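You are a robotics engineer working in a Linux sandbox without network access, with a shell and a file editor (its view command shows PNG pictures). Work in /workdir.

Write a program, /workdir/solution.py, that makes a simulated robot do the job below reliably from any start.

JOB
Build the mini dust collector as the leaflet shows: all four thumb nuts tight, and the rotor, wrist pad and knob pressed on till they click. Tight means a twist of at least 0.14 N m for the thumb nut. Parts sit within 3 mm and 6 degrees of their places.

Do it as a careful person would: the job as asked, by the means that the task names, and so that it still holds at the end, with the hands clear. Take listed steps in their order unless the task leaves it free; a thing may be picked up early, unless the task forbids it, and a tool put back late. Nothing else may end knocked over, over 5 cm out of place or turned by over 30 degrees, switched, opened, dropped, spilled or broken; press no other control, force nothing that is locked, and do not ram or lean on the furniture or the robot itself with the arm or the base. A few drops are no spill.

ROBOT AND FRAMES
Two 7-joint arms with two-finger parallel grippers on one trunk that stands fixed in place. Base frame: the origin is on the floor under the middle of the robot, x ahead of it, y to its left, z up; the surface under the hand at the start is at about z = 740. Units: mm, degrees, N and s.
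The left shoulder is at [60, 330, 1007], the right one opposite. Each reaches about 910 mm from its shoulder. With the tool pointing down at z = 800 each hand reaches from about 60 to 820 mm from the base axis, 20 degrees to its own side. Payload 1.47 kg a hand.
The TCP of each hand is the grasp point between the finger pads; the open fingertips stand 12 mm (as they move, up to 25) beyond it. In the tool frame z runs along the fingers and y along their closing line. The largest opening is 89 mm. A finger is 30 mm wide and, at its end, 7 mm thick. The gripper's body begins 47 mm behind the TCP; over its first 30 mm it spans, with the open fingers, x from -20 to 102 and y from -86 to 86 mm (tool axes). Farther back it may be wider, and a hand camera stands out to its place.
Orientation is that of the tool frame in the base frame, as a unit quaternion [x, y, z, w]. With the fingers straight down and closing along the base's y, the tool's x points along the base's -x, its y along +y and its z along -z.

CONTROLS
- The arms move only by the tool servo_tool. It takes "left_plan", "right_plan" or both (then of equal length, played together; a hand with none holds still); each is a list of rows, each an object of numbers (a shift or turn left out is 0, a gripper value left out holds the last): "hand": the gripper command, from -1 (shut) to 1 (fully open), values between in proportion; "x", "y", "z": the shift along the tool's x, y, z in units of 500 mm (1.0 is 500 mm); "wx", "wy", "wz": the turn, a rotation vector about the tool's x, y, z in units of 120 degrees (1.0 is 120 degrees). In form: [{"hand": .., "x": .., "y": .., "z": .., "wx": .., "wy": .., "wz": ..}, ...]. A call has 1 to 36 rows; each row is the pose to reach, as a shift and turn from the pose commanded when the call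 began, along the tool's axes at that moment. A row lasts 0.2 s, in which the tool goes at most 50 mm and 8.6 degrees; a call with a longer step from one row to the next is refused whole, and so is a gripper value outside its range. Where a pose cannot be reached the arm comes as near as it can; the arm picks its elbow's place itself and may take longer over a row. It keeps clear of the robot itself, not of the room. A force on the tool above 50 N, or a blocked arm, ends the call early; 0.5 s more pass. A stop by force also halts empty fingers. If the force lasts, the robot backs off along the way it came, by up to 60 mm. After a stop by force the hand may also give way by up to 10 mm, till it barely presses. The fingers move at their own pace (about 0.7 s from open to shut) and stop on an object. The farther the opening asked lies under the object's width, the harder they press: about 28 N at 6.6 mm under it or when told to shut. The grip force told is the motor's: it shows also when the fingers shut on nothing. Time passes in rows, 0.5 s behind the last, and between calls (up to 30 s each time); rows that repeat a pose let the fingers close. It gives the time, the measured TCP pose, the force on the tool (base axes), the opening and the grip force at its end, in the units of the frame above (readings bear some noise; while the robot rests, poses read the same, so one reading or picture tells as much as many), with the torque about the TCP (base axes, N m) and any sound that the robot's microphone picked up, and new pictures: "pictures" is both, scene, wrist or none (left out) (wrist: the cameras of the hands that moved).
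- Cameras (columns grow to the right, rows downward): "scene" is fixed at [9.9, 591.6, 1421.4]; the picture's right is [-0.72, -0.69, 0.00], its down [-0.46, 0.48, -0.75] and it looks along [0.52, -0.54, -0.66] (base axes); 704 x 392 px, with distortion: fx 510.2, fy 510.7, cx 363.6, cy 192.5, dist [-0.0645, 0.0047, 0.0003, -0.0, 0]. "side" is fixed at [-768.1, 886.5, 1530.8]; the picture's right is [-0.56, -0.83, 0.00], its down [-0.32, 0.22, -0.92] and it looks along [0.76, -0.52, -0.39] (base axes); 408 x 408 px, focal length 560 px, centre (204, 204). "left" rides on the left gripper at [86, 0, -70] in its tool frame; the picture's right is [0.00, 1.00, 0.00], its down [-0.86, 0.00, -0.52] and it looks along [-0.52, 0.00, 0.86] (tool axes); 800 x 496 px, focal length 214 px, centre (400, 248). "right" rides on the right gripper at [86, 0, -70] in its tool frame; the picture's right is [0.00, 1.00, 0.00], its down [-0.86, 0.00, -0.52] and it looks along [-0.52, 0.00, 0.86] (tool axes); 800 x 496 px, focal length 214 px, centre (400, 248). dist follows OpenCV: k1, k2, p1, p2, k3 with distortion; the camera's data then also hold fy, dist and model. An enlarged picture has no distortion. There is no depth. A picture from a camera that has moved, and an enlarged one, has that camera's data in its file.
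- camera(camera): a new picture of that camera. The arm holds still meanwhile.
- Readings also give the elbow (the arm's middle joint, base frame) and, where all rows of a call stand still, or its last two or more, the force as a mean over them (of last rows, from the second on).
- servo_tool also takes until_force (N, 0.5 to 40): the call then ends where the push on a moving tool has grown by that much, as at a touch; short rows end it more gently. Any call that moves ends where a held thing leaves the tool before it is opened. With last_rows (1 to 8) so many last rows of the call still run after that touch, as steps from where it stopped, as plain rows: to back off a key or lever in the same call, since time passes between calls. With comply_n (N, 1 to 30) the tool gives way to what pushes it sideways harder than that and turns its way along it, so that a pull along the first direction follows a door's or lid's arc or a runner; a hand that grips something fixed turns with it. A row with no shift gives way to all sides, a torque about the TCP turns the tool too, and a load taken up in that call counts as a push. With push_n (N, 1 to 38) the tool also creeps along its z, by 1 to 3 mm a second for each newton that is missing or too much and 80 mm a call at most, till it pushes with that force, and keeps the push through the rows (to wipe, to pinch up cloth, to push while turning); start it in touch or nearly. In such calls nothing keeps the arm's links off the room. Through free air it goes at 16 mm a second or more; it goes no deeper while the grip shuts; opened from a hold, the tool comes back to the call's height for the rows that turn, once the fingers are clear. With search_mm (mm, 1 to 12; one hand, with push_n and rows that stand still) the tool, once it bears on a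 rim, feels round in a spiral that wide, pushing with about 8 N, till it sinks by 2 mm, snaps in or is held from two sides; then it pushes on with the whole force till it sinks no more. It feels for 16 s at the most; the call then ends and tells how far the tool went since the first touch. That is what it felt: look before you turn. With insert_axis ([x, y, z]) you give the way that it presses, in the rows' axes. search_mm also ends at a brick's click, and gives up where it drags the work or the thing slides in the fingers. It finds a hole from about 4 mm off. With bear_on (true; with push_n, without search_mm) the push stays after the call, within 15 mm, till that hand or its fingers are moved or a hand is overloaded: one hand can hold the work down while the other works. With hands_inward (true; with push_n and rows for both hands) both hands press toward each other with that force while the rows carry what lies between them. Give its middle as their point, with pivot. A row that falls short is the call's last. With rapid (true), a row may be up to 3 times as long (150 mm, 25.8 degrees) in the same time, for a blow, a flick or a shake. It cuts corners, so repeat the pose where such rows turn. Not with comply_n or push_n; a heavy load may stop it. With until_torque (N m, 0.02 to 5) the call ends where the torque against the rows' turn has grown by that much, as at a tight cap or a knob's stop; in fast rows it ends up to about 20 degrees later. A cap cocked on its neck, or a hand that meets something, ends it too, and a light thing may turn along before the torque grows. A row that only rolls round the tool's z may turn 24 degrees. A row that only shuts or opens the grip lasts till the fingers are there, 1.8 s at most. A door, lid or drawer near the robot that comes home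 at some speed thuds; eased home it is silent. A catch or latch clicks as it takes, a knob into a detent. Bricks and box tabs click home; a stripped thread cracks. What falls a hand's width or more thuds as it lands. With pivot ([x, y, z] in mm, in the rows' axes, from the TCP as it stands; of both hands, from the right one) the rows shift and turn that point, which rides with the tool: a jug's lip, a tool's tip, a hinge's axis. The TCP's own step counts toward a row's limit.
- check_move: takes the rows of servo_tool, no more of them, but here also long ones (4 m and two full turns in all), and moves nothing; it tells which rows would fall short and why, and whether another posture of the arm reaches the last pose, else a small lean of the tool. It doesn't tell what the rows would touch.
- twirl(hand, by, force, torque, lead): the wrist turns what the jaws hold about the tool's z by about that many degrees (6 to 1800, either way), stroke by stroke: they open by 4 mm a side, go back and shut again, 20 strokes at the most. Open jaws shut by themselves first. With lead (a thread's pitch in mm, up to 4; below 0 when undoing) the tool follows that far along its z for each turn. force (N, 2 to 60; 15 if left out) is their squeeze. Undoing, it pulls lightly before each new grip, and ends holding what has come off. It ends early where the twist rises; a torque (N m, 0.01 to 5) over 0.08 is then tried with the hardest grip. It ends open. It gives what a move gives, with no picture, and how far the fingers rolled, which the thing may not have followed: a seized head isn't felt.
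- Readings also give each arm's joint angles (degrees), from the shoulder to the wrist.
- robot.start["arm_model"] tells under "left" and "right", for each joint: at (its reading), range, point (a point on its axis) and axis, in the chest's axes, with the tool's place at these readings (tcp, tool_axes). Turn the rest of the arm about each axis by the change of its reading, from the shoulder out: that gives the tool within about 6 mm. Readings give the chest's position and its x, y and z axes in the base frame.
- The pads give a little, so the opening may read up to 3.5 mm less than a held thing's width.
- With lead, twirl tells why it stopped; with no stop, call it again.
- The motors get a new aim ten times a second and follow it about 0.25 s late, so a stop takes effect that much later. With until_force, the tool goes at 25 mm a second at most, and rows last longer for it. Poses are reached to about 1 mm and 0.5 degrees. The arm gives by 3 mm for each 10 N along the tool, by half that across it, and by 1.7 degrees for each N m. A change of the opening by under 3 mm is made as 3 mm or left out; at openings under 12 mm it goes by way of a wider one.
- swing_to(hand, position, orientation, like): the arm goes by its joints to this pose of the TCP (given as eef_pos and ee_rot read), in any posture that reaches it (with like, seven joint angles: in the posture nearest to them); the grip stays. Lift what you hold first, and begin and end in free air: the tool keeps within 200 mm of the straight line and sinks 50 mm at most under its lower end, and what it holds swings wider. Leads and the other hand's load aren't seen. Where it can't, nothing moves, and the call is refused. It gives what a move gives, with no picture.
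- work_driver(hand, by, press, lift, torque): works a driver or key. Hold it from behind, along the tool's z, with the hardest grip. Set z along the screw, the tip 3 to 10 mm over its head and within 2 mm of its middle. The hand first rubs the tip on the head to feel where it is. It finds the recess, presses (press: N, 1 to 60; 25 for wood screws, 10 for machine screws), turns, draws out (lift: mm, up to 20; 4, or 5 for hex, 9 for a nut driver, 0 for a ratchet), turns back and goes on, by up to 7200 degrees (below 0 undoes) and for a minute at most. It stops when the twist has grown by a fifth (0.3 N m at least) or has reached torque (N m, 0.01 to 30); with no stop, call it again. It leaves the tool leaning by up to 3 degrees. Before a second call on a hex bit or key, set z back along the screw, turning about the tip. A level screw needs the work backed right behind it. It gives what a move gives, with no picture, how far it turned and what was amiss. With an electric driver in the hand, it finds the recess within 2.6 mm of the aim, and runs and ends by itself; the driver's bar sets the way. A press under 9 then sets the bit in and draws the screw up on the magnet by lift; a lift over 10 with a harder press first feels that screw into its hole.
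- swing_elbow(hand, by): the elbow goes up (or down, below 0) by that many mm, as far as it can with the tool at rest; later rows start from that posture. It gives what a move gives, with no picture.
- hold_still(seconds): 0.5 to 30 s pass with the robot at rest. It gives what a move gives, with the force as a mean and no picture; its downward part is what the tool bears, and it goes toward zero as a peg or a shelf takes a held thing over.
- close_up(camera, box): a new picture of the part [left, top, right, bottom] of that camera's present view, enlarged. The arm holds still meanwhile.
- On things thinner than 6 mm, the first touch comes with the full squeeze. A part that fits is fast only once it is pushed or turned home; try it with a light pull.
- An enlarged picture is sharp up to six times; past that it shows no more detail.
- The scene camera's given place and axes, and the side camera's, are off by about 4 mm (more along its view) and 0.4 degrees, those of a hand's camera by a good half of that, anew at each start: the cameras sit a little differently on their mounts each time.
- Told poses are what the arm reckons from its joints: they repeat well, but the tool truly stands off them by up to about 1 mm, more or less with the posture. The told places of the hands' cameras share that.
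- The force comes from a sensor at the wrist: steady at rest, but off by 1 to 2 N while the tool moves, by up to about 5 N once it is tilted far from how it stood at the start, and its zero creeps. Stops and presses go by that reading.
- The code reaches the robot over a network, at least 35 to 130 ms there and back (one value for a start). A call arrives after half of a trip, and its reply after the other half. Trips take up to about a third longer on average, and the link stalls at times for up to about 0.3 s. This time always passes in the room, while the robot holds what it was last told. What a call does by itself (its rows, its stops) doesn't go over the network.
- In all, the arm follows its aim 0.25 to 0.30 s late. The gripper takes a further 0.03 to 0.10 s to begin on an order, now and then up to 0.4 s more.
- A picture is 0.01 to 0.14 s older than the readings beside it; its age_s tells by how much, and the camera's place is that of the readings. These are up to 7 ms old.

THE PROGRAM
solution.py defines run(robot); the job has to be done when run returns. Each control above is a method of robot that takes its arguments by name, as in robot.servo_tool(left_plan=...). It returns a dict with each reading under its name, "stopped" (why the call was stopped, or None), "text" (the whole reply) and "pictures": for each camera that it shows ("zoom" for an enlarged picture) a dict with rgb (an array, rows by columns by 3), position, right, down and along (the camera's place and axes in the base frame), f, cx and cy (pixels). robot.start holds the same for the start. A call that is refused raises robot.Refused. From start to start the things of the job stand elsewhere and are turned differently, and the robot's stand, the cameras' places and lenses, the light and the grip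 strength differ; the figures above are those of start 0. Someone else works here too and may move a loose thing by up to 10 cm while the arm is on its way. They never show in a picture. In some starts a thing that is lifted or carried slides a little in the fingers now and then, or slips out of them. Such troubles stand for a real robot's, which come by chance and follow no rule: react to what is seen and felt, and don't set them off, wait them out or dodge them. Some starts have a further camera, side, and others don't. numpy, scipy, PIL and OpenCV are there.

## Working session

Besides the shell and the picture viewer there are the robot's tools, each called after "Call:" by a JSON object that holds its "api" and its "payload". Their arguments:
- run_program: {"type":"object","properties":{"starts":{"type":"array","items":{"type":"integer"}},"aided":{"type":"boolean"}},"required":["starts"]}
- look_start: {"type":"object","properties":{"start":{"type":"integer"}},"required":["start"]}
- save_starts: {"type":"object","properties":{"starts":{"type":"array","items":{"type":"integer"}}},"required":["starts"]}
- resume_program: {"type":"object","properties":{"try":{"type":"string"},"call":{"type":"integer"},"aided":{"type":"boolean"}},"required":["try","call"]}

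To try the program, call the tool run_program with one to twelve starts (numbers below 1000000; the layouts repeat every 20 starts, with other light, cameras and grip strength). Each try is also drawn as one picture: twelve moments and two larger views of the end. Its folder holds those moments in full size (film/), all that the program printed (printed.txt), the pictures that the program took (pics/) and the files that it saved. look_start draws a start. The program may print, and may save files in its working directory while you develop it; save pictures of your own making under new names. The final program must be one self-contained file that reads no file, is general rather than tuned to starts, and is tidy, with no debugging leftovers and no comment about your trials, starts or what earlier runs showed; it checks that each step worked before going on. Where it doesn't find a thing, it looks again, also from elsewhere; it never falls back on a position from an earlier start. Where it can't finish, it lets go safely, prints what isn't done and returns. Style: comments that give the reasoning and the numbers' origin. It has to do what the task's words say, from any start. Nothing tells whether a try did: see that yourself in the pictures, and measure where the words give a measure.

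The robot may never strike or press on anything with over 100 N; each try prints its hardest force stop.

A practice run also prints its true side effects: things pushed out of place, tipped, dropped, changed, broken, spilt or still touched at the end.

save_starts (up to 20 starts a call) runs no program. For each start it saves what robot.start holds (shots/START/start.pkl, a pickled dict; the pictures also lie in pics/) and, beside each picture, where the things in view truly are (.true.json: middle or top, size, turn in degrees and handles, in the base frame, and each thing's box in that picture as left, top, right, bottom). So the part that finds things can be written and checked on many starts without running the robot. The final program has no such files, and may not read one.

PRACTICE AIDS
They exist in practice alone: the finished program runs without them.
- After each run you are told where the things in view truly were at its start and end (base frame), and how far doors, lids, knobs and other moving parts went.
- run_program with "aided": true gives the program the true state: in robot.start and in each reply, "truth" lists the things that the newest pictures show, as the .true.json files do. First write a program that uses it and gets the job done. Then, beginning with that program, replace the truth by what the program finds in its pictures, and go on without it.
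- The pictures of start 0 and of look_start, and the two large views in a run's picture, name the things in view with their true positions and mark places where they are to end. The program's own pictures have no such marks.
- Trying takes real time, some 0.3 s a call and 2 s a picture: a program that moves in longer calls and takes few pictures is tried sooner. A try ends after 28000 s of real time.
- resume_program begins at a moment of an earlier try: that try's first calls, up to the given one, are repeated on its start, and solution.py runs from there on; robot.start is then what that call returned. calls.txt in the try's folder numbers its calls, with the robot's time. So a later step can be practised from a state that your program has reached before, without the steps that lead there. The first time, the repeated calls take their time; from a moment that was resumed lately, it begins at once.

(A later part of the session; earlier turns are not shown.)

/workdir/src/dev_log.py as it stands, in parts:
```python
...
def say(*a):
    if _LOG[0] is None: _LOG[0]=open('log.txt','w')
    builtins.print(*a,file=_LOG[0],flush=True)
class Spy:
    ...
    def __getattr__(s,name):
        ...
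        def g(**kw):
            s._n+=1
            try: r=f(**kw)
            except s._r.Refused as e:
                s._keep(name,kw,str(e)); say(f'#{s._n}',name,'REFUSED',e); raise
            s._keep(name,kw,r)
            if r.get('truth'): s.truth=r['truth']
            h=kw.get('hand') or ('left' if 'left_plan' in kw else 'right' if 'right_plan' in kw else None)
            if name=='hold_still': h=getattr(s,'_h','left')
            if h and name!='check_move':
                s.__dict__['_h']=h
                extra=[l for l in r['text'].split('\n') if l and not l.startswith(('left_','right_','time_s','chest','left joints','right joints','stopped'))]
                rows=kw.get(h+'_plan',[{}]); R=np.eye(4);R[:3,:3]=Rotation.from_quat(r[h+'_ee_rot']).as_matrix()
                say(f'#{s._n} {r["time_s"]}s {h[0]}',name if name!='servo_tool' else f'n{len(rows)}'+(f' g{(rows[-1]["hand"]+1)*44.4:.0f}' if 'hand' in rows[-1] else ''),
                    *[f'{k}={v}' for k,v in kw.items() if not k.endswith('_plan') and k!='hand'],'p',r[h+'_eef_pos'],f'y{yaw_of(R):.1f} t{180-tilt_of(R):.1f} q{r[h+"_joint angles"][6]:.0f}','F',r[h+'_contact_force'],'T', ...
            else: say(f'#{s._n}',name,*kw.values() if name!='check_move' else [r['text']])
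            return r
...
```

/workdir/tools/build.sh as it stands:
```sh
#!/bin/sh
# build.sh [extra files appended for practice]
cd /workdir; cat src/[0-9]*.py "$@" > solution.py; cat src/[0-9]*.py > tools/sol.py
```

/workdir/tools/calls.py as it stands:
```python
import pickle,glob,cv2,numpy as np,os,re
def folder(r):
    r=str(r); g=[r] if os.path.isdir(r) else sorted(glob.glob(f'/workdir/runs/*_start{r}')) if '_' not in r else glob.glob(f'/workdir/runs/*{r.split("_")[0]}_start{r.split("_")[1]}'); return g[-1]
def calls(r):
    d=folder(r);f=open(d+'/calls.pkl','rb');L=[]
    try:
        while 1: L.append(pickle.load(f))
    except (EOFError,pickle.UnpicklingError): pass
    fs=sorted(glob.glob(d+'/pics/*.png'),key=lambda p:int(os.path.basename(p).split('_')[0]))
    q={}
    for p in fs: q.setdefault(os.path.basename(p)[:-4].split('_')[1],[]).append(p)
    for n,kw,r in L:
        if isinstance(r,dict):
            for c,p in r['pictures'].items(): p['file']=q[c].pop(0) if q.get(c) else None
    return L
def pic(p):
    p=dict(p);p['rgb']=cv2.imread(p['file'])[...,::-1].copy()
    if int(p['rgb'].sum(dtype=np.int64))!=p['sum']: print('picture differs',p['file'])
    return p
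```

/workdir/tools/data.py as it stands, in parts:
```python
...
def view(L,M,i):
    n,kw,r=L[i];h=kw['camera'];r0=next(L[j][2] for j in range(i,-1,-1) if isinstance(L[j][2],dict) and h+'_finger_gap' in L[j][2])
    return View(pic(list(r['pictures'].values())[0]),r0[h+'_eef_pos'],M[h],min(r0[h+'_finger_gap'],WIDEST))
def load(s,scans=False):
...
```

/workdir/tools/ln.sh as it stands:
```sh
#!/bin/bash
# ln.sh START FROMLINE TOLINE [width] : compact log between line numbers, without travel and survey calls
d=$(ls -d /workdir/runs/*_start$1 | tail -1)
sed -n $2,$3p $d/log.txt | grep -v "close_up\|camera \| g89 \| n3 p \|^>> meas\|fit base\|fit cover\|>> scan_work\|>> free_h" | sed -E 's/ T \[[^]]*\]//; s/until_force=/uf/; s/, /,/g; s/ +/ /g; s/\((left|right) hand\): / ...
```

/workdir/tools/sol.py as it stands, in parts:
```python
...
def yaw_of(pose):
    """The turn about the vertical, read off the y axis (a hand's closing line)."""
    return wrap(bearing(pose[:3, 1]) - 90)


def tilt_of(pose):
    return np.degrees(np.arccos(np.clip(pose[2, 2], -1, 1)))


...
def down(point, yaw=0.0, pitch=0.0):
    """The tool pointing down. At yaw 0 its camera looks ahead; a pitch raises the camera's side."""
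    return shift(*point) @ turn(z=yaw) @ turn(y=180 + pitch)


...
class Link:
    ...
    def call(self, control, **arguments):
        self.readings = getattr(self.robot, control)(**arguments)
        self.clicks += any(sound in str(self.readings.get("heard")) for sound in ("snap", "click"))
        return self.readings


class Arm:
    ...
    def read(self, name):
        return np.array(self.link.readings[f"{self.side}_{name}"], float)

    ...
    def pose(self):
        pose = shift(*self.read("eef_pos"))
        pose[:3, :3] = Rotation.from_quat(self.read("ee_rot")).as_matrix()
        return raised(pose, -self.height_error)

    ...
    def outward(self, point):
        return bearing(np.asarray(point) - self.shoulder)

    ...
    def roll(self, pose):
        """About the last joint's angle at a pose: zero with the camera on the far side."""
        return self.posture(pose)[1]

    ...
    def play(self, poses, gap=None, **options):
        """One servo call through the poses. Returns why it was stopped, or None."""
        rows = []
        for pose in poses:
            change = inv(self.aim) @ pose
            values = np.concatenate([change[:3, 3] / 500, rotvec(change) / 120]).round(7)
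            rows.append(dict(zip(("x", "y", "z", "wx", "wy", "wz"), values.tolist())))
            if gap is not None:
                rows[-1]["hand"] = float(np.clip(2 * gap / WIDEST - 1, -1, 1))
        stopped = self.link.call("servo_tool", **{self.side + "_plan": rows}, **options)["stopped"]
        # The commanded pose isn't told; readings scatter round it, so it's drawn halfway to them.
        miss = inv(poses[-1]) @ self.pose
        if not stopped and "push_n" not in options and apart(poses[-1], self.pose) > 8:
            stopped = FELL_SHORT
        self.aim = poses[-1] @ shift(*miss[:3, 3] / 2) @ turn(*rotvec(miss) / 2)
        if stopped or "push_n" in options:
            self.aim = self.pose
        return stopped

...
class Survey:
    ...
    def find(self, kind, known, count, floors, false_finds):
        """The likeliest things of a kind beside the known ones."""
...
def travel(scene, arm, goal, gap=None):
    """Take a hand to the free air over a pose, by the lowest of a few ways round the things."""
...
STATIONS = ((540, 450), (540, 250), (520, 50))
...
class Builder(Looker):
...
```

```bash
cd /workdir; for s in 224 225 226 229 230 231 232 236 238 239; do echo "== $s"; grep -n -E '^(!!|DROP|TRUE|SKIP|PAIR|Not found)' runs/017_start$s/log.txt | cut -c1-130 | sed 's/!! TROUBLE //' ; done | awk '{k=$0; sub(/^[0-9]+:/,"",k); if(k==p){c++} else {if(c)print "   x"c+1; c=0; print} p=k}' | head -230
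```

```text
== 224
158:DROP damper 5 17 [455. 140. 789.]
159:set_in dropped for practice
187:TRUE damper [495.0, 302.0, 749.0] y-153.0 t26 [739.0, 759.0] [416.0, 257.0, 752.0] y-72.0 t0 [746.0, 758.0] [489.0, -25.0, 758
267:DROP damper 28 45 [391. -39. 776.]
268:set_in dropped for practice
299:TRUE damper [376.0, -38.0, 747.0] y92.0 t90 [737.0, 758.0] [571.0, -30.0, 758.0] y-4.0 t0 [752.0, 764.0] [489.0, -25.0, 758.0]
465:set_in the left arm was stopped: stopped in row 5 (left hand): the held thing left the tool; the commanded pose is 
493:TRUE frame [589.0, 64.0, 756.0] y-91.0 t0 [746.0, 766.0]
577:scan_work the left arm was stopped: it fell short
   x3
681:SKIP thumb nut 1
689:scan_work the left arm was stopped: it fell short
   x3
784:SKIP thumb nut 2
790:scan_work the left arm was stopped: it fell short
   x3
897:SKIP thumb nut 3
905:scan_work the left arm was stopped: it fell short
   x3
1007:SKIP thumb nut 4
1021:scan_work the left arm was stopped: it fell short
1149:DROP cover 1 19 [ 481. -283.  794.]
1150:set_in dropped for practice
1175:TRUE cover [478.0, -284.0, 780.0] y-88.0 t0 [740.0, 820.0]
1191:scan_work the left arm was stopped: it fell short
1283:set_in the right arm was stopped: stopped in row 8 (right hand): the held thing left the tool; the commanded pose 
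1308:TRUE filter [459.0, -415.0, 752.0] y174.0 t0 [746.0, 759.0]
1337:DROP filter 3 33 [ 476. -378.  776.]
1338:set_in dropped for practice
1362:TRUE filter [477.0, -375.0, 752.0] y173.0 t0 [746.0, 759.0]
1435:DROP grille 23 35 [ 562. -173.  839.]
1436:set_in dropped for practice
1460:TRUE grille [568.0, -219.0, 748.0] y121.0 t0 [740.0, 756.0]
1470:fit there is no way to pick it up
1519:DROP grille 4 13 [ 568. -219.  839.]
1520:set_in dropped for practice
1544:TRUE grille [567.0, -227.0, 748.0] y117.0 t0 [740.0, 756.0]
1564:take_hold the fingers did not close on the grille
1597:fit there is no way to pick it up
1685:scan_work the left arm was stopped: it fell short
   x3
1758:SKIP knob
1772:scan_work the left arm was stopped: it fell short
   x3
1843:SKIP wrist pad
== 225
123:DROP damper 3 16 [455. 220. 775.]
124:set_in dropped for practice
154:TRUE damper [457.0, 347.0, 749.0] y1.0 t28 [740.0, 758.0] [463.0, 216.0, 747.0] y-137.0 t90 [737.0, 758.0] [544.0, 349.0, 746.
200:DROP damper 22 25 [510.  43. 812.]
201:set_in dropped for practice
230:TRUE damper [457.0, 347.0, 749.0] y1.0 t28 [740.0, 758.0] [463.0, 216.0, 747.0] y-137.0 t90 [737.0, 758.0] [544.0, 349.0, 746.
396:take_hold the fingers did not close on the damper
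568:DROP nut 12 16 [510.  61. 810.]
569:set_in dropped for practice
597:TRUE nut [497.0, 310.0, 754.0] y-90.0 t0 [746.0, 762.0] [511.0, 40.0, 751.0] y-178.0 t90 [738.0, 764.0] [541.0, 310.0, 754.0] 
743:DROP nut 8 21 [574. 193. 777.]
744:set_in dropped for practice
771:TRUE nut [571.0, 223.0, 752.0] y96.0 t158 [740.0, 764.0] [511.0, 40.0, 751.0] y-178.0 t90 [738.0, 764.0] [541.0, 310.0, 754.0]
1042:tighten it did not get tight
   x3
1304:SKIP thumb nut 3
1319:take_hold the nut is no longer where it was
1367:put_down the right arm was stopped: it fell short
1410:take_hold the nut is no longer where it was
1411:SKIP thumb nut 4
1440:DROP rotor 15 23 [590.  65. 826.]
1441:set_in dropped for practice
1468:TRUE rotor [544.0, 81.0, 760.0] y3.0 t0 [746.0, 774.0]
1497:DROP rotor 9 19 [591.  65. 826.]
1498:set_in dropped for practice
1525:TRUE rotor [591.0, 58.0, 764.0] y-30.0 t11 [741.0, 788.0]
1627:DROP cover 8 17 [ 468. -138.  848.]
1628:set_in dropped for practice
1653:TRUE cover [473.0, -139.0, 802.0] y-98.0 t20 [740.0, 865.0]
1658:PAIR cover 1123
1669:scan no cover is where one was seen
   x3
1737:SKIP cover
== 226
124:DROP damper 15 19 [526. -18. 801.]
125:set_in dropped for practice
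153:TRUE damper [528.0, -18.0, 752.0] y52.0 t0 [746.0, 758.0] [567.0, 124.0, 749.0] y86.0 t33 [740.0, 759.0] [475.0, 248.0, 746.0]
362:DROP frame 10 13 [586. -81. 815.]
363:set_in dropped for practice
391:TRUE frame [575.0, -81.0, 766.0] y-20.0 t8 [749.0, 784.0]
396:PAIR frame 228
498:DROP nut 11 17 [545.   5. 788.]
499:set_in dropped for practice
525:TRUE nut [596.0, 209.0, 754.0] y-90.0 t0 [746.0, 762.0] [574.0, -35.0, 755.0] y121.0 t82 [743.0, 768.0] [640.0, 209.0, 754.0] 
571:DROP nut 14 16 [526. -49. 814.]
572:set_in dropped for practice
598:TRUE nut [526.0, -51.0, 766.0] y-152.0 t5 [757.0, 775.0] [574.0, -35.0, 755.0] y121.0 t82 [743.0, 768.0] [640.0, 209.0, 754.0]
665:DROP nut 13 15 [531. -50. 814.]
666:set_in dropped for practice
693:TRUE nut [611.0, 9.0, 754.0] y161.0 t0 [746.0, 762.0] [574.0, -35.0, 755.0] y121.0 t82 [743.0, 768.0] [640.0, 209.0, 754.0] y-
1103:fit there is no way to pick it up
1145:take_hold the nut is no longer where it was
1181:take_hold the right arm was stopped: it fell short
1182:SKIP thumb nut 4
1283:DROP cover 17 19 [ 532. -132.  851.]
1284:set_in dropped for practice
1310:TRUE cover [534.0, -150.0, 807.0] y-101.0 t26 [740.0, 873.0]
1315:PAIR cover 837
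1326:scan no cover is where one was seen
1367:take_hold the cover is no longer where it was
1398:scan no cover is where one was seen
1399:SKIP cover
== 229
199:DROP damper 26 39 [ 447. -127.  830.]
200:set_in dropped for practice
228:TRUE damper [620.0, 21.0, 758.0] y176.0 t0 [752.0, 764.0] [538.0, 21.0, 758.0] y83.0 t0 [752.0, 764.0] [577.0, -135.0, 747.0] 
265:DROP damper 34 44 [447.   4. 776.]
266:set_in dropped for practice
295:TRUE damper [620.0, 21.0, 758.0] y176.0 t0 [752.0, 764.0] [538.0, 21.0, 758.0] y83.0 t0 [752.0, 764.0] [577.0, -135.0, 747.0] 
377:take_hold the fingers did not close on the damper
505:DROP frame 9 11 [585.  -2. 816.]
506:set_in dropped for practice
533:TRUE frame [588.0, -5.0, 786.0] y3.0 t36 [749.0, 823.0]
538:PAIR frame 312
546:scan no frame is where one was seen
584:scan the right arm was stopped: it fell short
   x2
618:SKIP fan frame
== 230
120:take_hold the damper is no longer where it was
197:DROP damper 14 18 [510. -49. 801.]
198:set_in dropped for practice
227:TRUE damper [466.0, 134.0, 746.0] y113.0 t0 [740.0, 752.0] [476.0, 236.0, 746.0] y24.0 t0 [740.0, 752.0] [511.0, -53.0, 752.0]
262:scan_work the left arm was stopped: it fell short
343:DROP damper 7 20 [533.  94. 775.]
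344:set_in dropped for practice
374:TRUE damper [525.0, 112.0, 747.0] y-132.0 t90 [737.0, 758.0] [476.0, 236.0, 746.0] y24.0 t0 [740.0, 752.0] [511.0, -53.0, 752.
726:set_in it did not go into its place
826:scan the left arm was stopped: it fell short
   x3
901:SKIP fan frame
== 231
306:DROP frame 18 24 [535.  66. 816.]
307:set_in dropped for practice
334:TRUE frame [530.0, 64.0, 765.0] y1.0 t11 [746.0, 784.0]
339:PAIR frame 200
450:scan_work the left arm was stopped: it fell short
768:DROP nut 22 30 [400. -68. 778.]
769:set_in dropped for practice
795:TRUE nut [441.0, 320.0, 754.0] y-84.0 t0 [746.0, 762.0] [588.0, 18.0, 792.0] y58.0 t0 [784.0, 800.0] [417.0, -97.0, 748.0] y14
818:scan_work the left arm was stopped: it fell short
   x3
915:SKIP thumb nut 3
921:scan_work the left arm was stopped: it fell short
   x3
1016:SKIP thumb nut 4
1023:scan the right arm was stopped: stopped in row 8 (right hand): the force on the tool passed its limit at 75 N (the
1099:scan_work the left arm was stopped: it fell short
1275:set_in the right arm was stopped: stopped in row 7 (right hand): the held thing left the tool; the commanded pose 
1299:TRUE filter [517.0, -191.0, 746.0] y93.0 t0 [740.0, 753.0]
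1326:DROP filter 13 18 [ 564. -105.  840.]
1327:set_in dropped for practice
1352:TRUE filter [563.0, -83.0, 826.0] y89.0 t0 [820.0, 833.0]
1448:DROP grille 10 33 [ 610. -321.  783.]
1449:set_in dropped for practice
1471:TRUE grille [611.0, -320.0, 753.0] y-129.0 t4 [740.0, 766.0]
1485:scan_work the right arm was stopped: it fell short
   x3
1559:SKIP grille
1575:scan_work the left arm was stopped: it fell short
   x3
1645:SKIP knob
1659:scan_work the left arm was stopped: it fell short
   x3
1733:SKIP wrist pad
== 232
119:DROP damper 17 22 [463.  27. 779.]
120:set_in dropped for practice
148:TRUE damper [547.0, 310.0, 747.0] y176.0 t90 [737.0, 758.0] [463.0, 26.0, 752.0] y-13.0 t0 [746.0, 758.0] [407.0, 207.0, 746.0
225:DROP damper 13 24 [543.  82. 784.]
226:set_in dropped for practice
255:TRUE damper [547.0, 310.0, 747.0] y176.0 t90 [737.0, 758.0] [543.0, 82.0, 752.0] y32.0 t0 [746.0, 758.0] [495.0, -20.0, 758.0]
462:DROP frame 5 30 [612. 325. 784.]
463:set_in dropped for practice
489:TRUE frame [614.0, 317.0, 762.0] y-147.0 t13 [740.0, 784.0]
495:PAIR frame 293
703:DROP nut 12 19 [568.  60. 777.]
704:set_in dropped for practice
730:TRUE nut [568.0, 55.0, 754.0] y-76.0 t0 [746.0, 762.0] [494.0, -21.0, 792.0] y-10.0 t0 [784.0, 800.0] [591.0, 258.0, 754.0] y-
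752:scan_work the left arm was stopped: it fell short
   x3
847:SKIP thumb nut 2
853:scan_work the left arm was stopped: it fell short
   x3
948:SKIP thumb nut 3
954:scan_work the left arm was stopped: it fell short
   x3
1047:SKIP thumb nut 4
1061:scan_work the left arm was stopped: it fell short
1094:scan no rotor is where one was seen
1130:scan_work the left arm was stopped: it fell short
1131:SKIP rotor
1207:DROP filter 23 27 [ 548. -125.  838.]
1208:set_in dropped for practice
1233:TRUE filter [548.0, -129.0, 826.0] y-90.0 t0 [820.0, 833.0]
1282:DROP filter 17 32 [ 515. -315.  776.]
1283:set_in dropped for practice
1309:TRUE filter [515.0, -313.0, 746.0] y-107.0 t0 [740.0, 753.0]
1385:DROP grille 11 30 [ 665. -259.  791.]
1386:set_in dropped for practice
1409:TRUE grille [657.0, -253.0, 748.0] y61.0 t0 [740.0, 756.0]
1418:fit there is no way to pick it up
1456:take_hold the fingers did not close on the grille
1489:fit there is no way to pick it up
1490:SKIP grille
1506:scan_work the left arm was stopped: it fell short
   x3
1580:SKIP knob
1594:scan_work the left arm was stopped: it fell short
   x3
1668:SKIP wrist pad
== 236
128:DROP damper 7 17 [532.  61. 791.]
129:set_in dropped for practice
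159:TRUE damper [587.0, 120.0, 746.0] y100.0 t0 [740.0, 752.0] [455.0, 135.0, 746.0] y83.0 t0 [740.0, 752.0] [512.0, 208.0, 752.0]
278:DROP damper 19 35 [595. 101. 775.]
279:set_in dropped for practice
307:TRUE damper [595.0, 101.0, 746.0] y-24.0 t0 [740.0, 752.0] [503.0, -98.0, 758.0] y46.0 t0 [752.0, 764.0] [586.0, -103.0, 758.0
431:scan the left arm was stopped: it fell short
   x3
506:SKIP fan frame
== 238
105:DROP damper 15 17 [525.  65. 812.]
```

```bash
cd /workdir; sh tools/ln.sh 224 565 612 210; echo; sh tools/ln.sh 236 420 432 210
```

```text
 locate knob [579.18 243.89 745.44] y0.2 t0.0 moved 1.3 s0.99 R[0. 0. 0.2]
>> scan nut cpu99
 locate nut [541.89 185.97 745.13] y4.8 t5.7 moved 0.9 s0.87 R[-5.7 -0.1 4.8]
#344 l n5 p [503.8,-78.8,968.0] y160.0 t0.1 q53 F [-0.1,-0.5,0.1] gap 88.9 0.0 left hand out of reach,approached as far as the arm can: row 1 (row 1: joint 1 at its end (1 is at the shoulder); short by 20.0 mm 
!! TROUBLE scan_work the left arm was stopped: it fell short
thumb nut 1: the left arm was stopped: it fell short
>> take_stock cpu101
#352 l n16 p [331.0,559.5,1001.5] y-19.7 t0.2 q156 F [0.2,-0.6,0.2] gap 88.9 0.0
 find cover [ 481. -284. 779.]
 find filter [ 411. -483. 752.]
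 find pad [616. 246. 753.]
 find grille [ 634. -515. 754.]
 find rotor [450. 80. 759.]
 find nut [500. 214. 751.] [542. 188. 751.] [540. 266. 754.] [496. 262. 754.]
 find knob [580. 244. 754.]
>> fit thumb nut 1 cpu111
>> scan nut cpu111
#361 r n14 p [330.4,-559.4,1003.2] y19.9 t0.3 q150 F [0.0,0.6,0.3] gap 88.9 0.1
 locate nut [499.87 214.72 745.39] y1.9 t0.0 moved 2.5 s0.81 R[0. 0. 1.9]
 locate nut [541.74 187.15 745.24] y136.4 t0.0 moved 2.4 s0.86 R[ 0. -0. 136.4]

<< inspect -0.866
>> fit fan frame cpu68
>> scan frame cpu68
#246 r n20 p [367.9,-437.4,995.5] y62.6 t0.1 q123 F [0.4,-0.5,0.0] gap 88.9 0.0
#247 r n7 p [329.7,-560.2,1001.8] y19.5 t0.2 q147 F [0.4,-0.5,0.1] gap 88.9 0.1
#248 r swing_to position=[329.7,-560.2,1001.8] orientation=[-0.169,0.986,-0.001,-0.001] like=[-57.9,39.0,84.5,99.2,-39.6,79.4,-146.4] p [329.2,-560.3,1002.0] y19.3 t0.1 q-175 F [0.5,-0.6,-0.1] gap 88.9 0.2
#253 l n5 p [615.2,-28.2,864.9] y-179.9 t0.1 q62 F [-0.2,-0.1,-0.1] gap 88.9 0.1 left hand out of reach,approached as far as the arm can: row 1 (row 1: joint 1 at its end (1 is at the shoulder); short by 15.0 m
!! TROUBLE scan the left arm was stopped: it fell short
fan frame: the left arm was stopped: it fell short
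```

```bash
cd /workdir; cat tools/data.py | head -40; cat > tools/jq.py <<'E'
"""jq.py START FROM TO : joint angles per call"""
import sys
from data import *
C=calls(int(sys.argv[1]))
for i in range(int(sys.argv[2]),int(sys.argv[3])+1):
    n,k,r=C[i]
    if n in('servo_tool','swing_to','swing_elbow') and isinstance(r,dict):
        h=k.get('hand') or ('left' if 'left_plan' in k else 'right')
        if len(sys.argv)>4 and h[0]!=sys.argv[4]: continue
        R=np.eye(4);R[:3,:3]=Rotation.from_quat(r[h+'_ee_rot']).as_matrix()
        t=[l for l in r['text'].split('\n') if 'reach' in l or 'meet' in l]
        print(i,n[:5],h[0],np.round(r[h+'_eef_pos']).astype(int),f'y{yaw_of(R):.0f} t{180-tilt_of(R):.0f}',np.round(r[h+'_joint angles']).astype(int),'el',np.round(r[h+'_elbow']).astype(int),*[x[x.find('(row'):][:70] for x in t])
E
PYTHONPATH=$PYTHONPATH:tools python tools/jq.py 224 1 345 l | awk 'NR%4==0 || /joint/' | tail -50
```

```text
import sys,pickle,time,os,re,glob
sys.path.insert(0,'/workdir/tools')
from sol import *
from calls import calls,pic,folder
from lay import truth
np.set_printoptions(precision=2,suppress=True,linewidth=200)
NAME={'base':'collector base','cover':'collector cover','frame':'fan frame','grille':'grille','filter':'pleated filter','rotor':'fan rotor','knob':'speed knob','nut':'thumb nut','damper':'rubber damper','pad':'wrist pad'}
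KIND={v:k for k,v in NAME.items()}
STARTS=[121,122,123,124,126,127,128,129,131,132,133,134,137,139]
def mounts(s,L):
    f=folder(s)+'/mounts.pkl'; f='/workdir/pics/mounts_'+os.path.basename(folder(s))+'.pkl'
    if not os.path.exists(f):
        M={};V={'left':[],'right':[]};r0=L[0][2]
        for n,kw,r in L:
            if isinstance(r,dict) and 'left_finger_gap' in r: r0=r
            if n=='close_up' and kw['box']==[260,262,540,436]: V[kw['camera']].append(FingerView(pic(r['pictures']['zoom']),min(WIDEST,r0[kw['camera']+'_finger_gap'])))
        for h in V: M[h]=mount_from_fingers(V[h][-3:])[0]
        pickle.dump(M,open(f,'wb'))
    return pickle.load(open(f,'rb'))
def view(L,M,i):
    n,kw,r=L[i];h=kw['camera'];r0=next(L[j][2] for j in range(i,-1,-1) if isinstance(L[j][2],dict) and h+'_finger_gap' in L[j][2])
    return View(pic(list(r['pictures'].values())[0]),r0[h+'_eef_pos'],M[h],min(r0[h+'_finger_gap'],WIDEST))
def load(s,scans=False):
    L=calls(s);M=mounts(s,L);S=[view(L,M,i) for i,c in enumerate(L) if c[0]=='camera'][:6]
    T=[dict(t,kind=KIND[t['name']]) for t in L[0][2].get('truth') or truth(int(str(s).split('_')[-1])%20) if t['name'] in KIND]
    if not scans: return S,T
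    C={};ls=open(folder(s)+'/log.txt').read().split('\n')
    for a,b in zip(ls,ls[1:]):
        if a.startswith('SCAN'): w=a.split();C.setdefault(tuple(round(float(x)) for x in w[2:5]),[]).append(int(b.split()[0][1:]))
    for t in T: t['views']=(lambda I:lambda:[view(L,M,i) for i in I])(C[tuple(round(x) for x in t['centre'])])
    return S,T
def overlay(v,things,g=.8,k=1):
    im=(255*(v.rgb[...,::-1]/255.)**g).astype(np.uint8);im=cv2.resize(im,None,fx=k,fy=k,interpolation=cv2.INTER_CUBIC)
    for shape,pose in things:
      p,n=v.edges(shape,pose);uv=v.project(p)
      if len(p):
        for a,e in zip(uv,v.nearest_edges(uv,n,3)): cv2.circle(im,tuple(int(x) for x in np.round(((a+.5)*k-.5)*8)),7,(0,255,0) if abs(e)<1.5 else (0,0,255),-1,cv2.LINE_AA,3)
    return im
def crop(v,things,c,r,size=250):
    uv=v.project(np.array(c,float));h=r*v.scale(c);k=size/2/h;im=overlay(v,things,k=k)
7 servo l [ 330  559 1000] y-20 t0 [-22 -25 -16 134  -7  70 126] el [ -17  314 1294]
21 servo l [ 540  190 1030] y-90 t0 [  9   4   7 102   0  74 106] el [ 132  312 1295]
53 servo l [540  20 970] y160 t0 [32 20  2 91 -1 69 14] el [ 185  252 1266]
61 servo l [359 249 849] y-160 t0 [ 27 -20 -13 158  -7  42  40] el [  17  365 1299]
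69 servo l [452 281 853] y71 t0 [  29   -4  -22  142   -2   42 -100] el [  93  334 1303]
74 servo l [453 279 773] y63 t0 [  35   10  -27  144   10   28 -117] el [ 152  294 1288]
80 servo l [489 -26 799] y147 t0 [ 60  31 -22 107  16  45  -4] el [ 174  173 1233]
87 servo l [409 207 852] y118 t0 [ 57 -10 -38 147 -10  42 -35] el [  80  358 1303]
92 servo l [410 208 787] y118 t1 [ 58   2 -38 150   4  29 -46] el [ 116  302 1298]
96 servo l [479 106 812] y131 t0 [ 61  18 -34 126  15  40 -32] el [ 148  230 1273]
102 servo l [ 520  -10 1031] y-72 t0 [ 61  21 -32  82  11  80 138] el [ 155  213 1264]
117 servo l [507 113 845] y-100 t0 [ 73  22 -50 120  22  48  90] el [ 139  207 1267]
125 servo l [540  21 968] y160 t0 [ 60  22 -33  92  12  70   5] el [ 161  212 1261]
131 servo l [415 257 788] y75 t0 [ 56   1 -44 151   1  29 -94] el [ 114  315 1299]
138 servo l [572 -29 824] y147 t0 [ 63  45 -38  85  30  60 -15] el [ 197  134 1184]
143 servo l [568   3 968] y140 t0 [ 62  32 -41  80  22  75 -20] el [ 180  177 1233]
149 servo l [493 307 791] y-82 t26 [ 51  25 -60 133  64  55  43] el [ 188  242 1261]
154 servo l [494 307 770] y-83 t26 [ 48  30 -57 132  68  57  40] el [ 206  232 1247]
158 servo l [502 284 981] y116 t3 [ 74 -10 -64 119 -12  67 -48] el [  97  370 1300]
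165 servo l [ 407  328 1015] y-121 t0 [ 125   38 -137  132   26   78   34] el [   4  186 1262]
183 servo l [355 396 951] y-100 t0 [ 40 -47 -44 147 -32  74  97] el [ -61  481 1233]
203 servo l [349 189 860] y-100 t0 [ 67 -25 -42 155 -23  47 124] el [  58  426 1289]
210 servo l [ 475 -157  968] y160 t0 [ 68  38 -29  67  18  79  21] el [ 167  138 1208]
216 servo l [413 208 788] y67 t0 [ 59   3 -40 149   5  29 -97] el [ 118  298 1297]
220 servo l [414 207 773] y67 t0 [  58    7  -38  149   10   26 -101] el [ 127  282 1293]
226 servo l [ 484 -107  798] y132 t3 [ 74  41 -34  96  29  49 -20] el [ 151  121 1198]
233 servo l [458 162 857] y86 t34 [  54    4  -45  137   52   50 -124] el [ 124  305 1297]
238 servo l [458 162 788] y86 t47 [  47   24  -45  134   77   66 -149] el [ 192  243 1259]
242 servo l [445 204 797] y160 t15 [ 84  37 -69 125  37  63 -30] el [ 130  145 1229]
246 servo l [445 204 783] y160 t15 [ 82  38 -67 125  39  62 -31] el [ 137  141 1224]
252 servo l [439 207 787] y108 t0 [ 84  16 -64 142  27  34 -74] el [ 117  233 1283]
259 servo l [ 566 -112  824] y132 t0 [ 66  58 -44  66  39  70 -25] el [ 202  100 1131]
265 servo l [ 446 -140  968] y140 t0 [ 87  38 -54  79  31  78  -7] el [ 112  127 1218]
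272 servo l [580  76 794] y58 t0 [  56   39  -36  100   29   51 -114] el [ 207  165 1206]
277 servo l [580  75 776] y58 t0 [  55   41  -34  100   30   49 -115] el [ 213  162 1200]
281 servo l [ 540  390 1032] y-90 t0 [ 70  38 -99 103  37  85  55] el [ 167  185 1244]
288 swing l [ 330  562 1003] y-20 t1 [  75  -98  -44  125  -68  132 -175] el [  18  625 1001]
302 servo l [ 330  559 1000] y-20 t0 [ 35 -52 -55 131 -40  86 157] el [ -89  487 1212]
335 servo l [489 224 850] y-80 t0 [ 119  -19 -104  132  -26   47  133] el [ 156  399 1280]
343 servo l [504 -79 968] y160 t0 [176 -61 -91  77 -62  95  53] el [ 320  298 1148] (row 4: joint 1 at its end (1 is at the shoulder); short by 20.0 mm an
344 servo l [504 -79 968] y160 t0 [176 -60 -93  77 -60  94  53] el [ 318  298 1153] (row 1: joint 1 at its end (1 is at the shoulder); short by 20.0 mm an
```

```bash
cd /workdir; PYTHONPATH=$PYTHONPATH:tools python tools/jq.py 224 156 205 l; echo; PYTHONPATH=$PYTHONPATH:tools python tools/jq.py 224 278 343 l; python - <<'E'
import pickle,glob
s=pickle.load(open(sorted(glob.glob('/workdir/shots/*/start.pkl'))[0],'rb'))
for h in('left','right'):
    m=s['arm_model'][h]
    print([ (j['range']) for j in (m['joints'] if 'joints' in m else m)])
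E
```

```text
156 servo l [391 -39 798] y-136 t16 [ 85  29 -45 118  48  53  52] el [ 114  160 1246]
157 servo l [392 -39 798] y-167 t11 [ 83  30 -42 114  36  56  33] el [ 117  154 1240]
158 servo l [502 284 981] y116 t3 [ 74 -10 -64 119 -12  67 -48] el [  97  370 1300]
159 servo l [ 540  390 1030] y90 t0 [ 91 -13 -91 105 -13  75 -87] el [ 113  395 1293]
161 servo l [ 540  190 1030] y90 t0 [ 126  -16 -101  101  -16   76  -62] el [ 154  372 1286]
163 servo l [ 520  -10 1030] y90 t0 [ 171  -32 -116   81  -29   84  -36] el [ 241  312 1243]
165 servo l [ 407  328 1015] y-121 t0 [ 125   38 -137  132   26   78   34] el [   4  186 1262]
166 servo l [ 329  560 1003] y-19 t0 [  85   35 -136  133   24   75   98] el [ 109  194 1267]
167 swing l [ 329  560 1003] y-19 t0 [  73  -98  -45  125  -67  131 -175] el [  11  624 1005]
182 servo l [ 329  560 1003] y132 t1 [ 55 -76 -55 128 -56 107 -36] el [ -65  580 1108]
183 servo l [355 396 951] y-100 t0 [ 40 -47 -44 147 -32  74  97] el [ -61  481 1233]
184 servo l [395 133 853] y-100 t0 [ 71  -7 -40 143  -6  42 115] el [  94  336 1303]
186 servo l [510 112 847] y-100 t0 [ 63  18 -39 120  16  47  94] el [ 149  228 1272]
188 servo l [ 330  560 1002] y-20 t0 [ 22 -40 -49 132 -30  78 148] el [ -77  429 1253]
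203 servo l [349 189 860] y-100 t0 [ 67 -25 -42 155 -23  47 124] el [  58  426 1289]
204 servo l [348 189 860] y-100 t0 [ 67 -25 -42 155 -23  47 124] el [  57  427 1288]

278 servo l [581  76 776] y58 t0 [  55   41  -34  100   30   49 -115] el [ 213  163 1200]
279 servo l [596  40 835] y58 t0 [  56   41  -36   90   27   59 -109] el [ 210  162 1202]
280 servo l [556 286 979] y-153 t0 [ 78  29 -87 108  31  73  10] el [ 140  198 1262]
281 servo l [ 540  390 1032] y-90 t0 [ 70  38 -99 103  37  85  55] el [ 167  185 1244]
283 servo l [ 540  191 1031] y-90 t0 [ 87  45 -99  98  44  90  74] el [ 123  132 1220]
285 servo l [ 520  -10 1030] y-90 t0 [ 88  50 -88  79  51  96  98] el [ 121  105 1192]
287 servo l [ 330  561 1003] y-20 t0 [  76   41 -130  132   30   79   92] el [ 138  180 1252]
288 swing l [ 330  562 1003] y-20 t1 [  75  -98  -44  125  -68  132 -175] el [  18  625 1001]
297 servo l [435 282 932] y132 t1 [ 92 -60 -67 135 -54  83   3] el [ 118  570 1173]
298 servo l [522  46 867] y-100 t0 [ 160  -35 -120  107  -36   59  135] el [ 253  351 1232]
300 servo l [645  25 864] y-100 t0 [ 176  -58 -122   68  -48   77  129] el [ 326  307 1138]
302 servo l [ 330  559 1000] y-20 t0 [ 35 -52 -55 131 -40  86 157] el [ -89  487 1212]
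329 servo l [448 172 858] y-80 t0 [112 -17 -89 136 -24  47 140] el [ 141  389 1287]
331 servo l [563 193 852] y-80 t0 [ 141  -33 -119  113  -35   56  139] el [ 229  407 1240]
333 servo l [602 245 852] y-80 t0 [ 140  -37 -122  105  -37   59  133] el [ 241  424 1224]
335 servo l [489 224 850] y-80 t0 [ 119  -19 -104  132  -26   47  133] el [ 156  399 1280]
337 servo l [480 164 850] y-100 t0 [ 128  -24 -104  129  -31   50  124] el [ 181  400 1270]
339 servo l [593 146 851] y-100 t0 [ 152  -41 -122  101  -39   61  124] el [ 268  391 1211]
341 servo l [540  20 968] y160 t0 [ 159  -47 -100   88  -46   84   40] el [ 285  362 1199]
343 servo l [504 -79 968] y160 t0 [176 -61 -91  77 -62  95  53] el [ 320  298 1148] (row 4: joint 1 at its end (1 is at the shoulder); short by 20.0 mm anTraceback (most recent call last):
  File "<stdin>", line 5, in <module>
TypeError: string indices must be integers, not 'str'
```

```bash
cd /workdir; cat > src/ex6.py <<'E'
def explore(robot):
    b=Builder(robot)
    def q(a,t): say('Q',t,a.side,a.pose[:3,3].round(1),a.read('joint angles').round(),a.read('elbow').round(),b.link.readings['time_s'])
    def reset(a):
        like=[-a.sign*a.outward(a.pose[:3,3]),-20,0,130,0,70,a.sign*a.roll(a.pose)]
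        try: b.link.call('swing_to',hand=a.side,position=a.read('eef_pos').tolist(),orientation=a.read('ee_rot').tolist(),like=[float(x) for x in like]); a.aim=a.pose
        except robot.Refused: pass
        q(a,'reset')
    def up(a):
        try: b.link.call('swing_elbow',hand=a.side,by=150)
        except robot.Refused: pass
        q(a,'   up')
    say(str(robot.start['arm_model']['left'])[:1500])
    for a in b.arms:
        q(a,'start')
        point=(330,560*a.sign,1000); travel(b.scene,a,down(point,a.outward(point)-60*a.sign)); q(a,'park'); reset(a)
    for a in b.arms:
      s=a.sign
      for use in(0,1):
        for way in (2,0):
            for x,y in STATIONS:
                point=(x,y*s-60,1030); yaw=(-90*s,0,90*s)[way]
                travel(b.scene,a,down(point,yaw)); q(a,'st')
                if use: up(a)
        for x,y,z,yaw in((448,172,858,-80),(602,245,852,-80),(400,264,850,-100),(593,146,851,-100),(540,20,968,160),(504,-79,968,160),(350,250,850,-160),(600,0,850,147)):
            try: travel(b.scene,a,down((x,y*s,z),yaw*s))
            except Trouble as e: say(e)
            q(a,'w')
            if use: up(a)
        point=(330,560*a.sign,1000); travel(b.scene,a,down(point,a.outward(point)-60*a.sign)); q(a,'park'); reset(a)
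E
sh tools/build.sh src/dev_log.py src/ex6.py
```

```text
(no output)
```

Call:
{"api": "run_program", "payload": {"starts": [224], "aided": true}}

```text
start 224: the program ran to its end; ended at 251 s after 112 calls; force stops 0; side effects: none; picture: runs/018_start224/film.png
truly, at the start (base frame, mm): collector base middle [545.0, -100.0, 767.0], turned -93.0 degrees; rubber damper middle [495.0, 302.0, 749.0], turned -153.0 degrees; rubber damper middle [416.0, 257.0, 752.0], turned -72.0 degrees; rubber damper middle [453.0, 279.0, 752.0], turned -72.0 degrees; rubber damper middle [410.0, 207.0, 752.0], turned -103.0 degrees; fan frame middle [581.0, 76.0, 756.0], turned -92.0 degrees; collector cover middle [481.0, -283.0, 780.0], turned -90.0 degrees; pleated filter middle [411.0, -482.0, 752.0], turned 174.0 degrees; grille middle [635.0, -515.0, 754.0], turned 154.0 degrees; thumb nut middle [497.0, 263.0, 754.0], turned -86.0 degrees; thumb nut middle [500.0, 215.0, 754.0], turned -86.0 degrees; thumb nut middle [541.0, 266.0, 754.0], turned -86.0 degrees; thumb nut middle [542.0, 187.0, 754.0], turned -91.0 degrees; fan rotor middle [452.0, 81.0, 760.0], turned -92.0 degrees; wrist pad middle [617.0, 246.0, 754.0], turned -86.0 degrees; speed knob middle [580.0, 244.0, 754.0], turned -86.0 degrees
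truly, at the end (base frame, mm): collector base middle [545.0, -100.0, 767.0], turned -93.0 degrees; rubber damper middle [495.0, 302.0, 749.0], turned -153.0 degrees; rubber damper middle [416.0, 257.0, 752.0], turned -72.0 degrees; rubber damper middle [453.0, 279.0, 752.0], turned -72.0 degrees; rubber damper middle [410.0, 207.0, 752.0], turned -103.0 degrees; fan frame middle [581.0, 76.0, 756.0], turned -92.0 degrees; collector cover middle [481.0, -283.0, 780.0], turned -90.0 degrees; pleated filter middle [411.0, -482.0, 752.0], turned 174.0 degrees; grille middle [635.0, -515.0, 754.0], turned 154.0 degrees; thumb nut middle [497.0, 263.0, 754.0], turned -86.0 degrees; thumb nut middle [500.0, 215.0, 754.0], turned -86.0 degrees; thumb nut middle [541.0, 266.0, 754.0], turned -86.0 degrees; thumb nut middle [542.0, 187.0, 754.0], turned -91.0 degrees; fan rotor middle [452.0, 81.0, 760.0], turned -92.0 degrees; wrist pad middle [617.0, 246.0, 754.0], turned -86.0 degrees; speed knob middle [580.0, 244.0, 754.0], turned -86.0 degrees
```

```bash
cd /workdir; head -1 runs/018_start224/log.txt | grep -o "'range': [^]]*]" | tr '\n' ' '; echo; grep '^Q' runs/018_start224/log.txt | sed 's/\. / /g; s/\.\]/]/g; s/  */ /g' | head -52; grep -m3 swing_elbow runs/018_start224/log.txt | cut -c1-400;  grep -c REFUS runs/018_start224/log.txt
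```

```text
'range': [[-175.0, 175.0] 
Q start left [ 454.8 239.6 1047.2] [ 71 -23 -48 118 -18 78 -152] [ 69 422 1290] 0.0
Q park left [ 330.4 560.5 1001 ] [-22 -25 -16 134 -7 70 126] [ -15 314 1295] 11.0
Q reset left [ 330.3 560.4 1001.2] [-40 -24 -0 134 0 69 120] [ 7 286 1297] 12.1
Q start right [ 440.7 -141 1016.4] [ 83 -17 -51 119 -14 72 -142] [ 94 -388 1297] 12.1
Q park right [ 329.9 -560.5 1001.5] [-19 -25 -19 134 -8 70 127] [ -20 -320 1294] 22.9
Q reset right [ 329.8 -560.8 1001.3] [-40 -24 -0 134 0 69 120] [ 7 -286 1297] 24.1
Q st left [ 540.1 390.3 1030.2] [ -2 1 -5 105 0 74 -97] [ 117 337 1299] 32.3
Q st left [ 540.3 189.8 1030.7] [ 10 4 7 101 -1 74 -73] [ 132 311 1295] 34.5
Q st left [ 520.1 -9.9 1030.6] [ 24 19 16 82 -5 79 -50] [ 187 258 1267] 36.5
Q st left [ 540.4 390.7 1029.1] [ 2 1 -10 106 0 73 83] [ 117 336 1299] 42.7
Q st left [ 539.6 188.8 1029.6] [ 14 4 2 102 -0 74 106] [ 130 310 1296] 44.8
Q st left [ 519.4 -10.5 1030.4] [ 28 19 11 82 -4 79 129] [ 183 253 1267] 46.9
Q w left [448 172.1 872 ] [ 18 -2 4 136 0 46 122] [ 100 313 1302] 49.4
Q w left [601.7 245.4 854.4] [ 10 22 -2 107 1 51 108] [ 217 303 1259] 51.2
Q w left [400 264.1 850.3] [ 11 -13 0 152 -0 41 91] [ 46 333 1304] 53.2
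Q w left [592.4 146.1 850.5] [ 16 25 4 103 -2 52 100] [ 224 280 1250] 55.4
Q w left [539.7 19.8 968.3] [15 21 22 91 -8 70 18] [ 200 272 1263] 59.0
Q w left [504.1 -79.3 968.1] [ 25 28 23 81 -11 73 29] [ 216 233 1242] 60.7
Q w left [350.4 251 856.3] [ 7 -24 9 160 6 44 31] [ -12 330 1296] 63.5
Q w left [599.9 -0.7 849.3] [ 19 40 17 82 -13 61 6] [ 269 242 1200] 66.3
Q park left [330 560.3 999.5] [-28 -24 -11 134 -5 69 124] [ -9 306 1296] 74.0
Q reset left [329.8 560.3 999.5] [-40 -24 -0 135 0 69 120] [ 7 285 1297] 75.0
Q st left [ 539.8 389.9 1029.8] [ -2 1 -5 106 -0 74 -97] [ 117 337 1299] 83.1
Q up left [ 539.6 390.1 1029.9] [ -2 1 -5 106 -0 74 -97] [ 117 337 1299] 84.0
Q st left [ 540.2 189.6 1030.2] [ 10 4 7 102 -1 74 -73] [ 132 311 1295] 86.0
Q up left [ 540.2 190.4 1030.3] [ 10 4 7 102 -1 74 -73] [ 131 311 1295] 86.9
Q st left [ 520.2 -9.8 1030.4] [ 24 20 16 82 -5 79 -50] [ 188 257 1266] 89.0
Q up left [ 520.2 -9.4 1030.5] [ 24 20 15 82 -5 79 -50] [ 188 258 1266] 89.9
Q st left [ 539.6 391 1030 ] [ 2 1 -10 105 0 74 83] [ 117 337 1299] 96.2
Q up left [ 539.5 390.7 1030 ] [ 2 1 -10 105 0 74 82] [ 117 336 1299] 97.0
Q st left [ 540.2 189.1 1029.6] [ 14 4 2 102 -0 74 106] [ 131 310 1295] 99.2
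Q up left [ 540.1 189.5 1029.5] [ 14 4 2 102 -0 74 106] [ 131 310 1295] 100.1
Q st left [ 520.4 -9.8 1029.4] [ 28 19 10 82 -4 79 128] [ 184 253 1266] 102.1
Q up left [ 520.5 -9.3 1029.7] [ 28 19 10 82 -3 79 128] [ 184 253 1266] 103.0
Q w left [447.5 172.1 872.2] [ 19 -2 4 136 0 46 122] [ 99 313 1302] 105.4
Q up left [447.6 171.9 872.2] [ 19 -2 4 136 0 46 122] [ 100 313 1302] 106.3
Q w left [602.1 245.8 854.4] [ 11 22 -2 107 1 51 108] [ 217 303 1259] 108.1
Q up left [601.9 245.5 854.9] [ 11 22 -2 107 1 51 108] [ 216 303 1259] 109.0
Q w left [399 263.3 849.7] [ 11 -13 0 152 -0 40 92] [ 46 333 1304] 111.0
Q up left [399.6 263.3 849.5] [ 11 -13 -0 152 -0 40 92] [ 46 333 1304] 111.9
Q w left [593.3 145.5 851.2] [ 16 25 4 104 -2 51 100] [ 224 280 1250] 114.1
Q up left [593.1 145.8 851.3] [ 16 25 4 104 -2 51 100] [ 224 280 1250] 115.0
Q w left [539.7 19.8 968.5] [15 21 21 91 -8 70 18] [ 200 272 1263] 118.6
Q up left [539.8 20 968.3] [15 21 21 91 -8 70 18] [ 200 272 1263] 119.5
Q w left [504.1 -79.1 968.7] [ 26 28 23 81 -11 73 29] [ 215 233 1242] 121.1
Q up left [504.2 -78.7 968.6] [ 25 28 23 81 -11 73 29] [ 215 234 1242] 122.0
Q w left [350.4 250.4 855.7] [ 6 -24 9 160 6 44 31] [ -11 330 1296] 125.0
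Q up left [350.7 250 855.9] [ 6 -24 9 160 6 44 31] [ -10 329 1296] 125.9
Q w left [600.8 0.2 849 ] [ 19 40 17 82 -12 60 6] [ 269 242 1200] 128.7
Q up left [600.7 0.5 849.3] [ 19 40 17 82 -12 60 6] [ 269 243 1200] 129.6
Q park left [ 330.3 560.9 1000.4] [-28 -24 -11 134 -5 69 124] [ -9 306 1295] 137.2
Q reset left [ 330.5 560.7 1000.5] [-40 -24 -0 134 0 69 120] [ 7 286 1296] 138.3
#30 84.0s l swing_elbow by=150 p [539.6, 390.1, 1029.9] y90.1 t0.2 q-97 F [-0.1, 0.0, 0.2] T [0.0, -0.01, 0.0] gap 88.9 0.0 left hand out of reach, approached as far as the arm can: row 1
#32 86.9s l swing_elbow by=150 p [540.2, 190.4, 1030.3] y90.1 t0.2 q-73 F [-0.3, -0.1, 0.1] T [0.01, -0.05, 0.01] gap 88.9 0.1 left hand out of reach, approached as far as the arm can: row 1
#34 89.9s l swing_elbow by=150 p [520.2, -9.4, 1030.5] y90.0 t0.2 q-50 F [-0.1, -0.4, 0.1] T [0.07, -0.01, 0.01] gap 88.9 0.1 left hand out of reach, approached as far as the arm can: row 1
0
```

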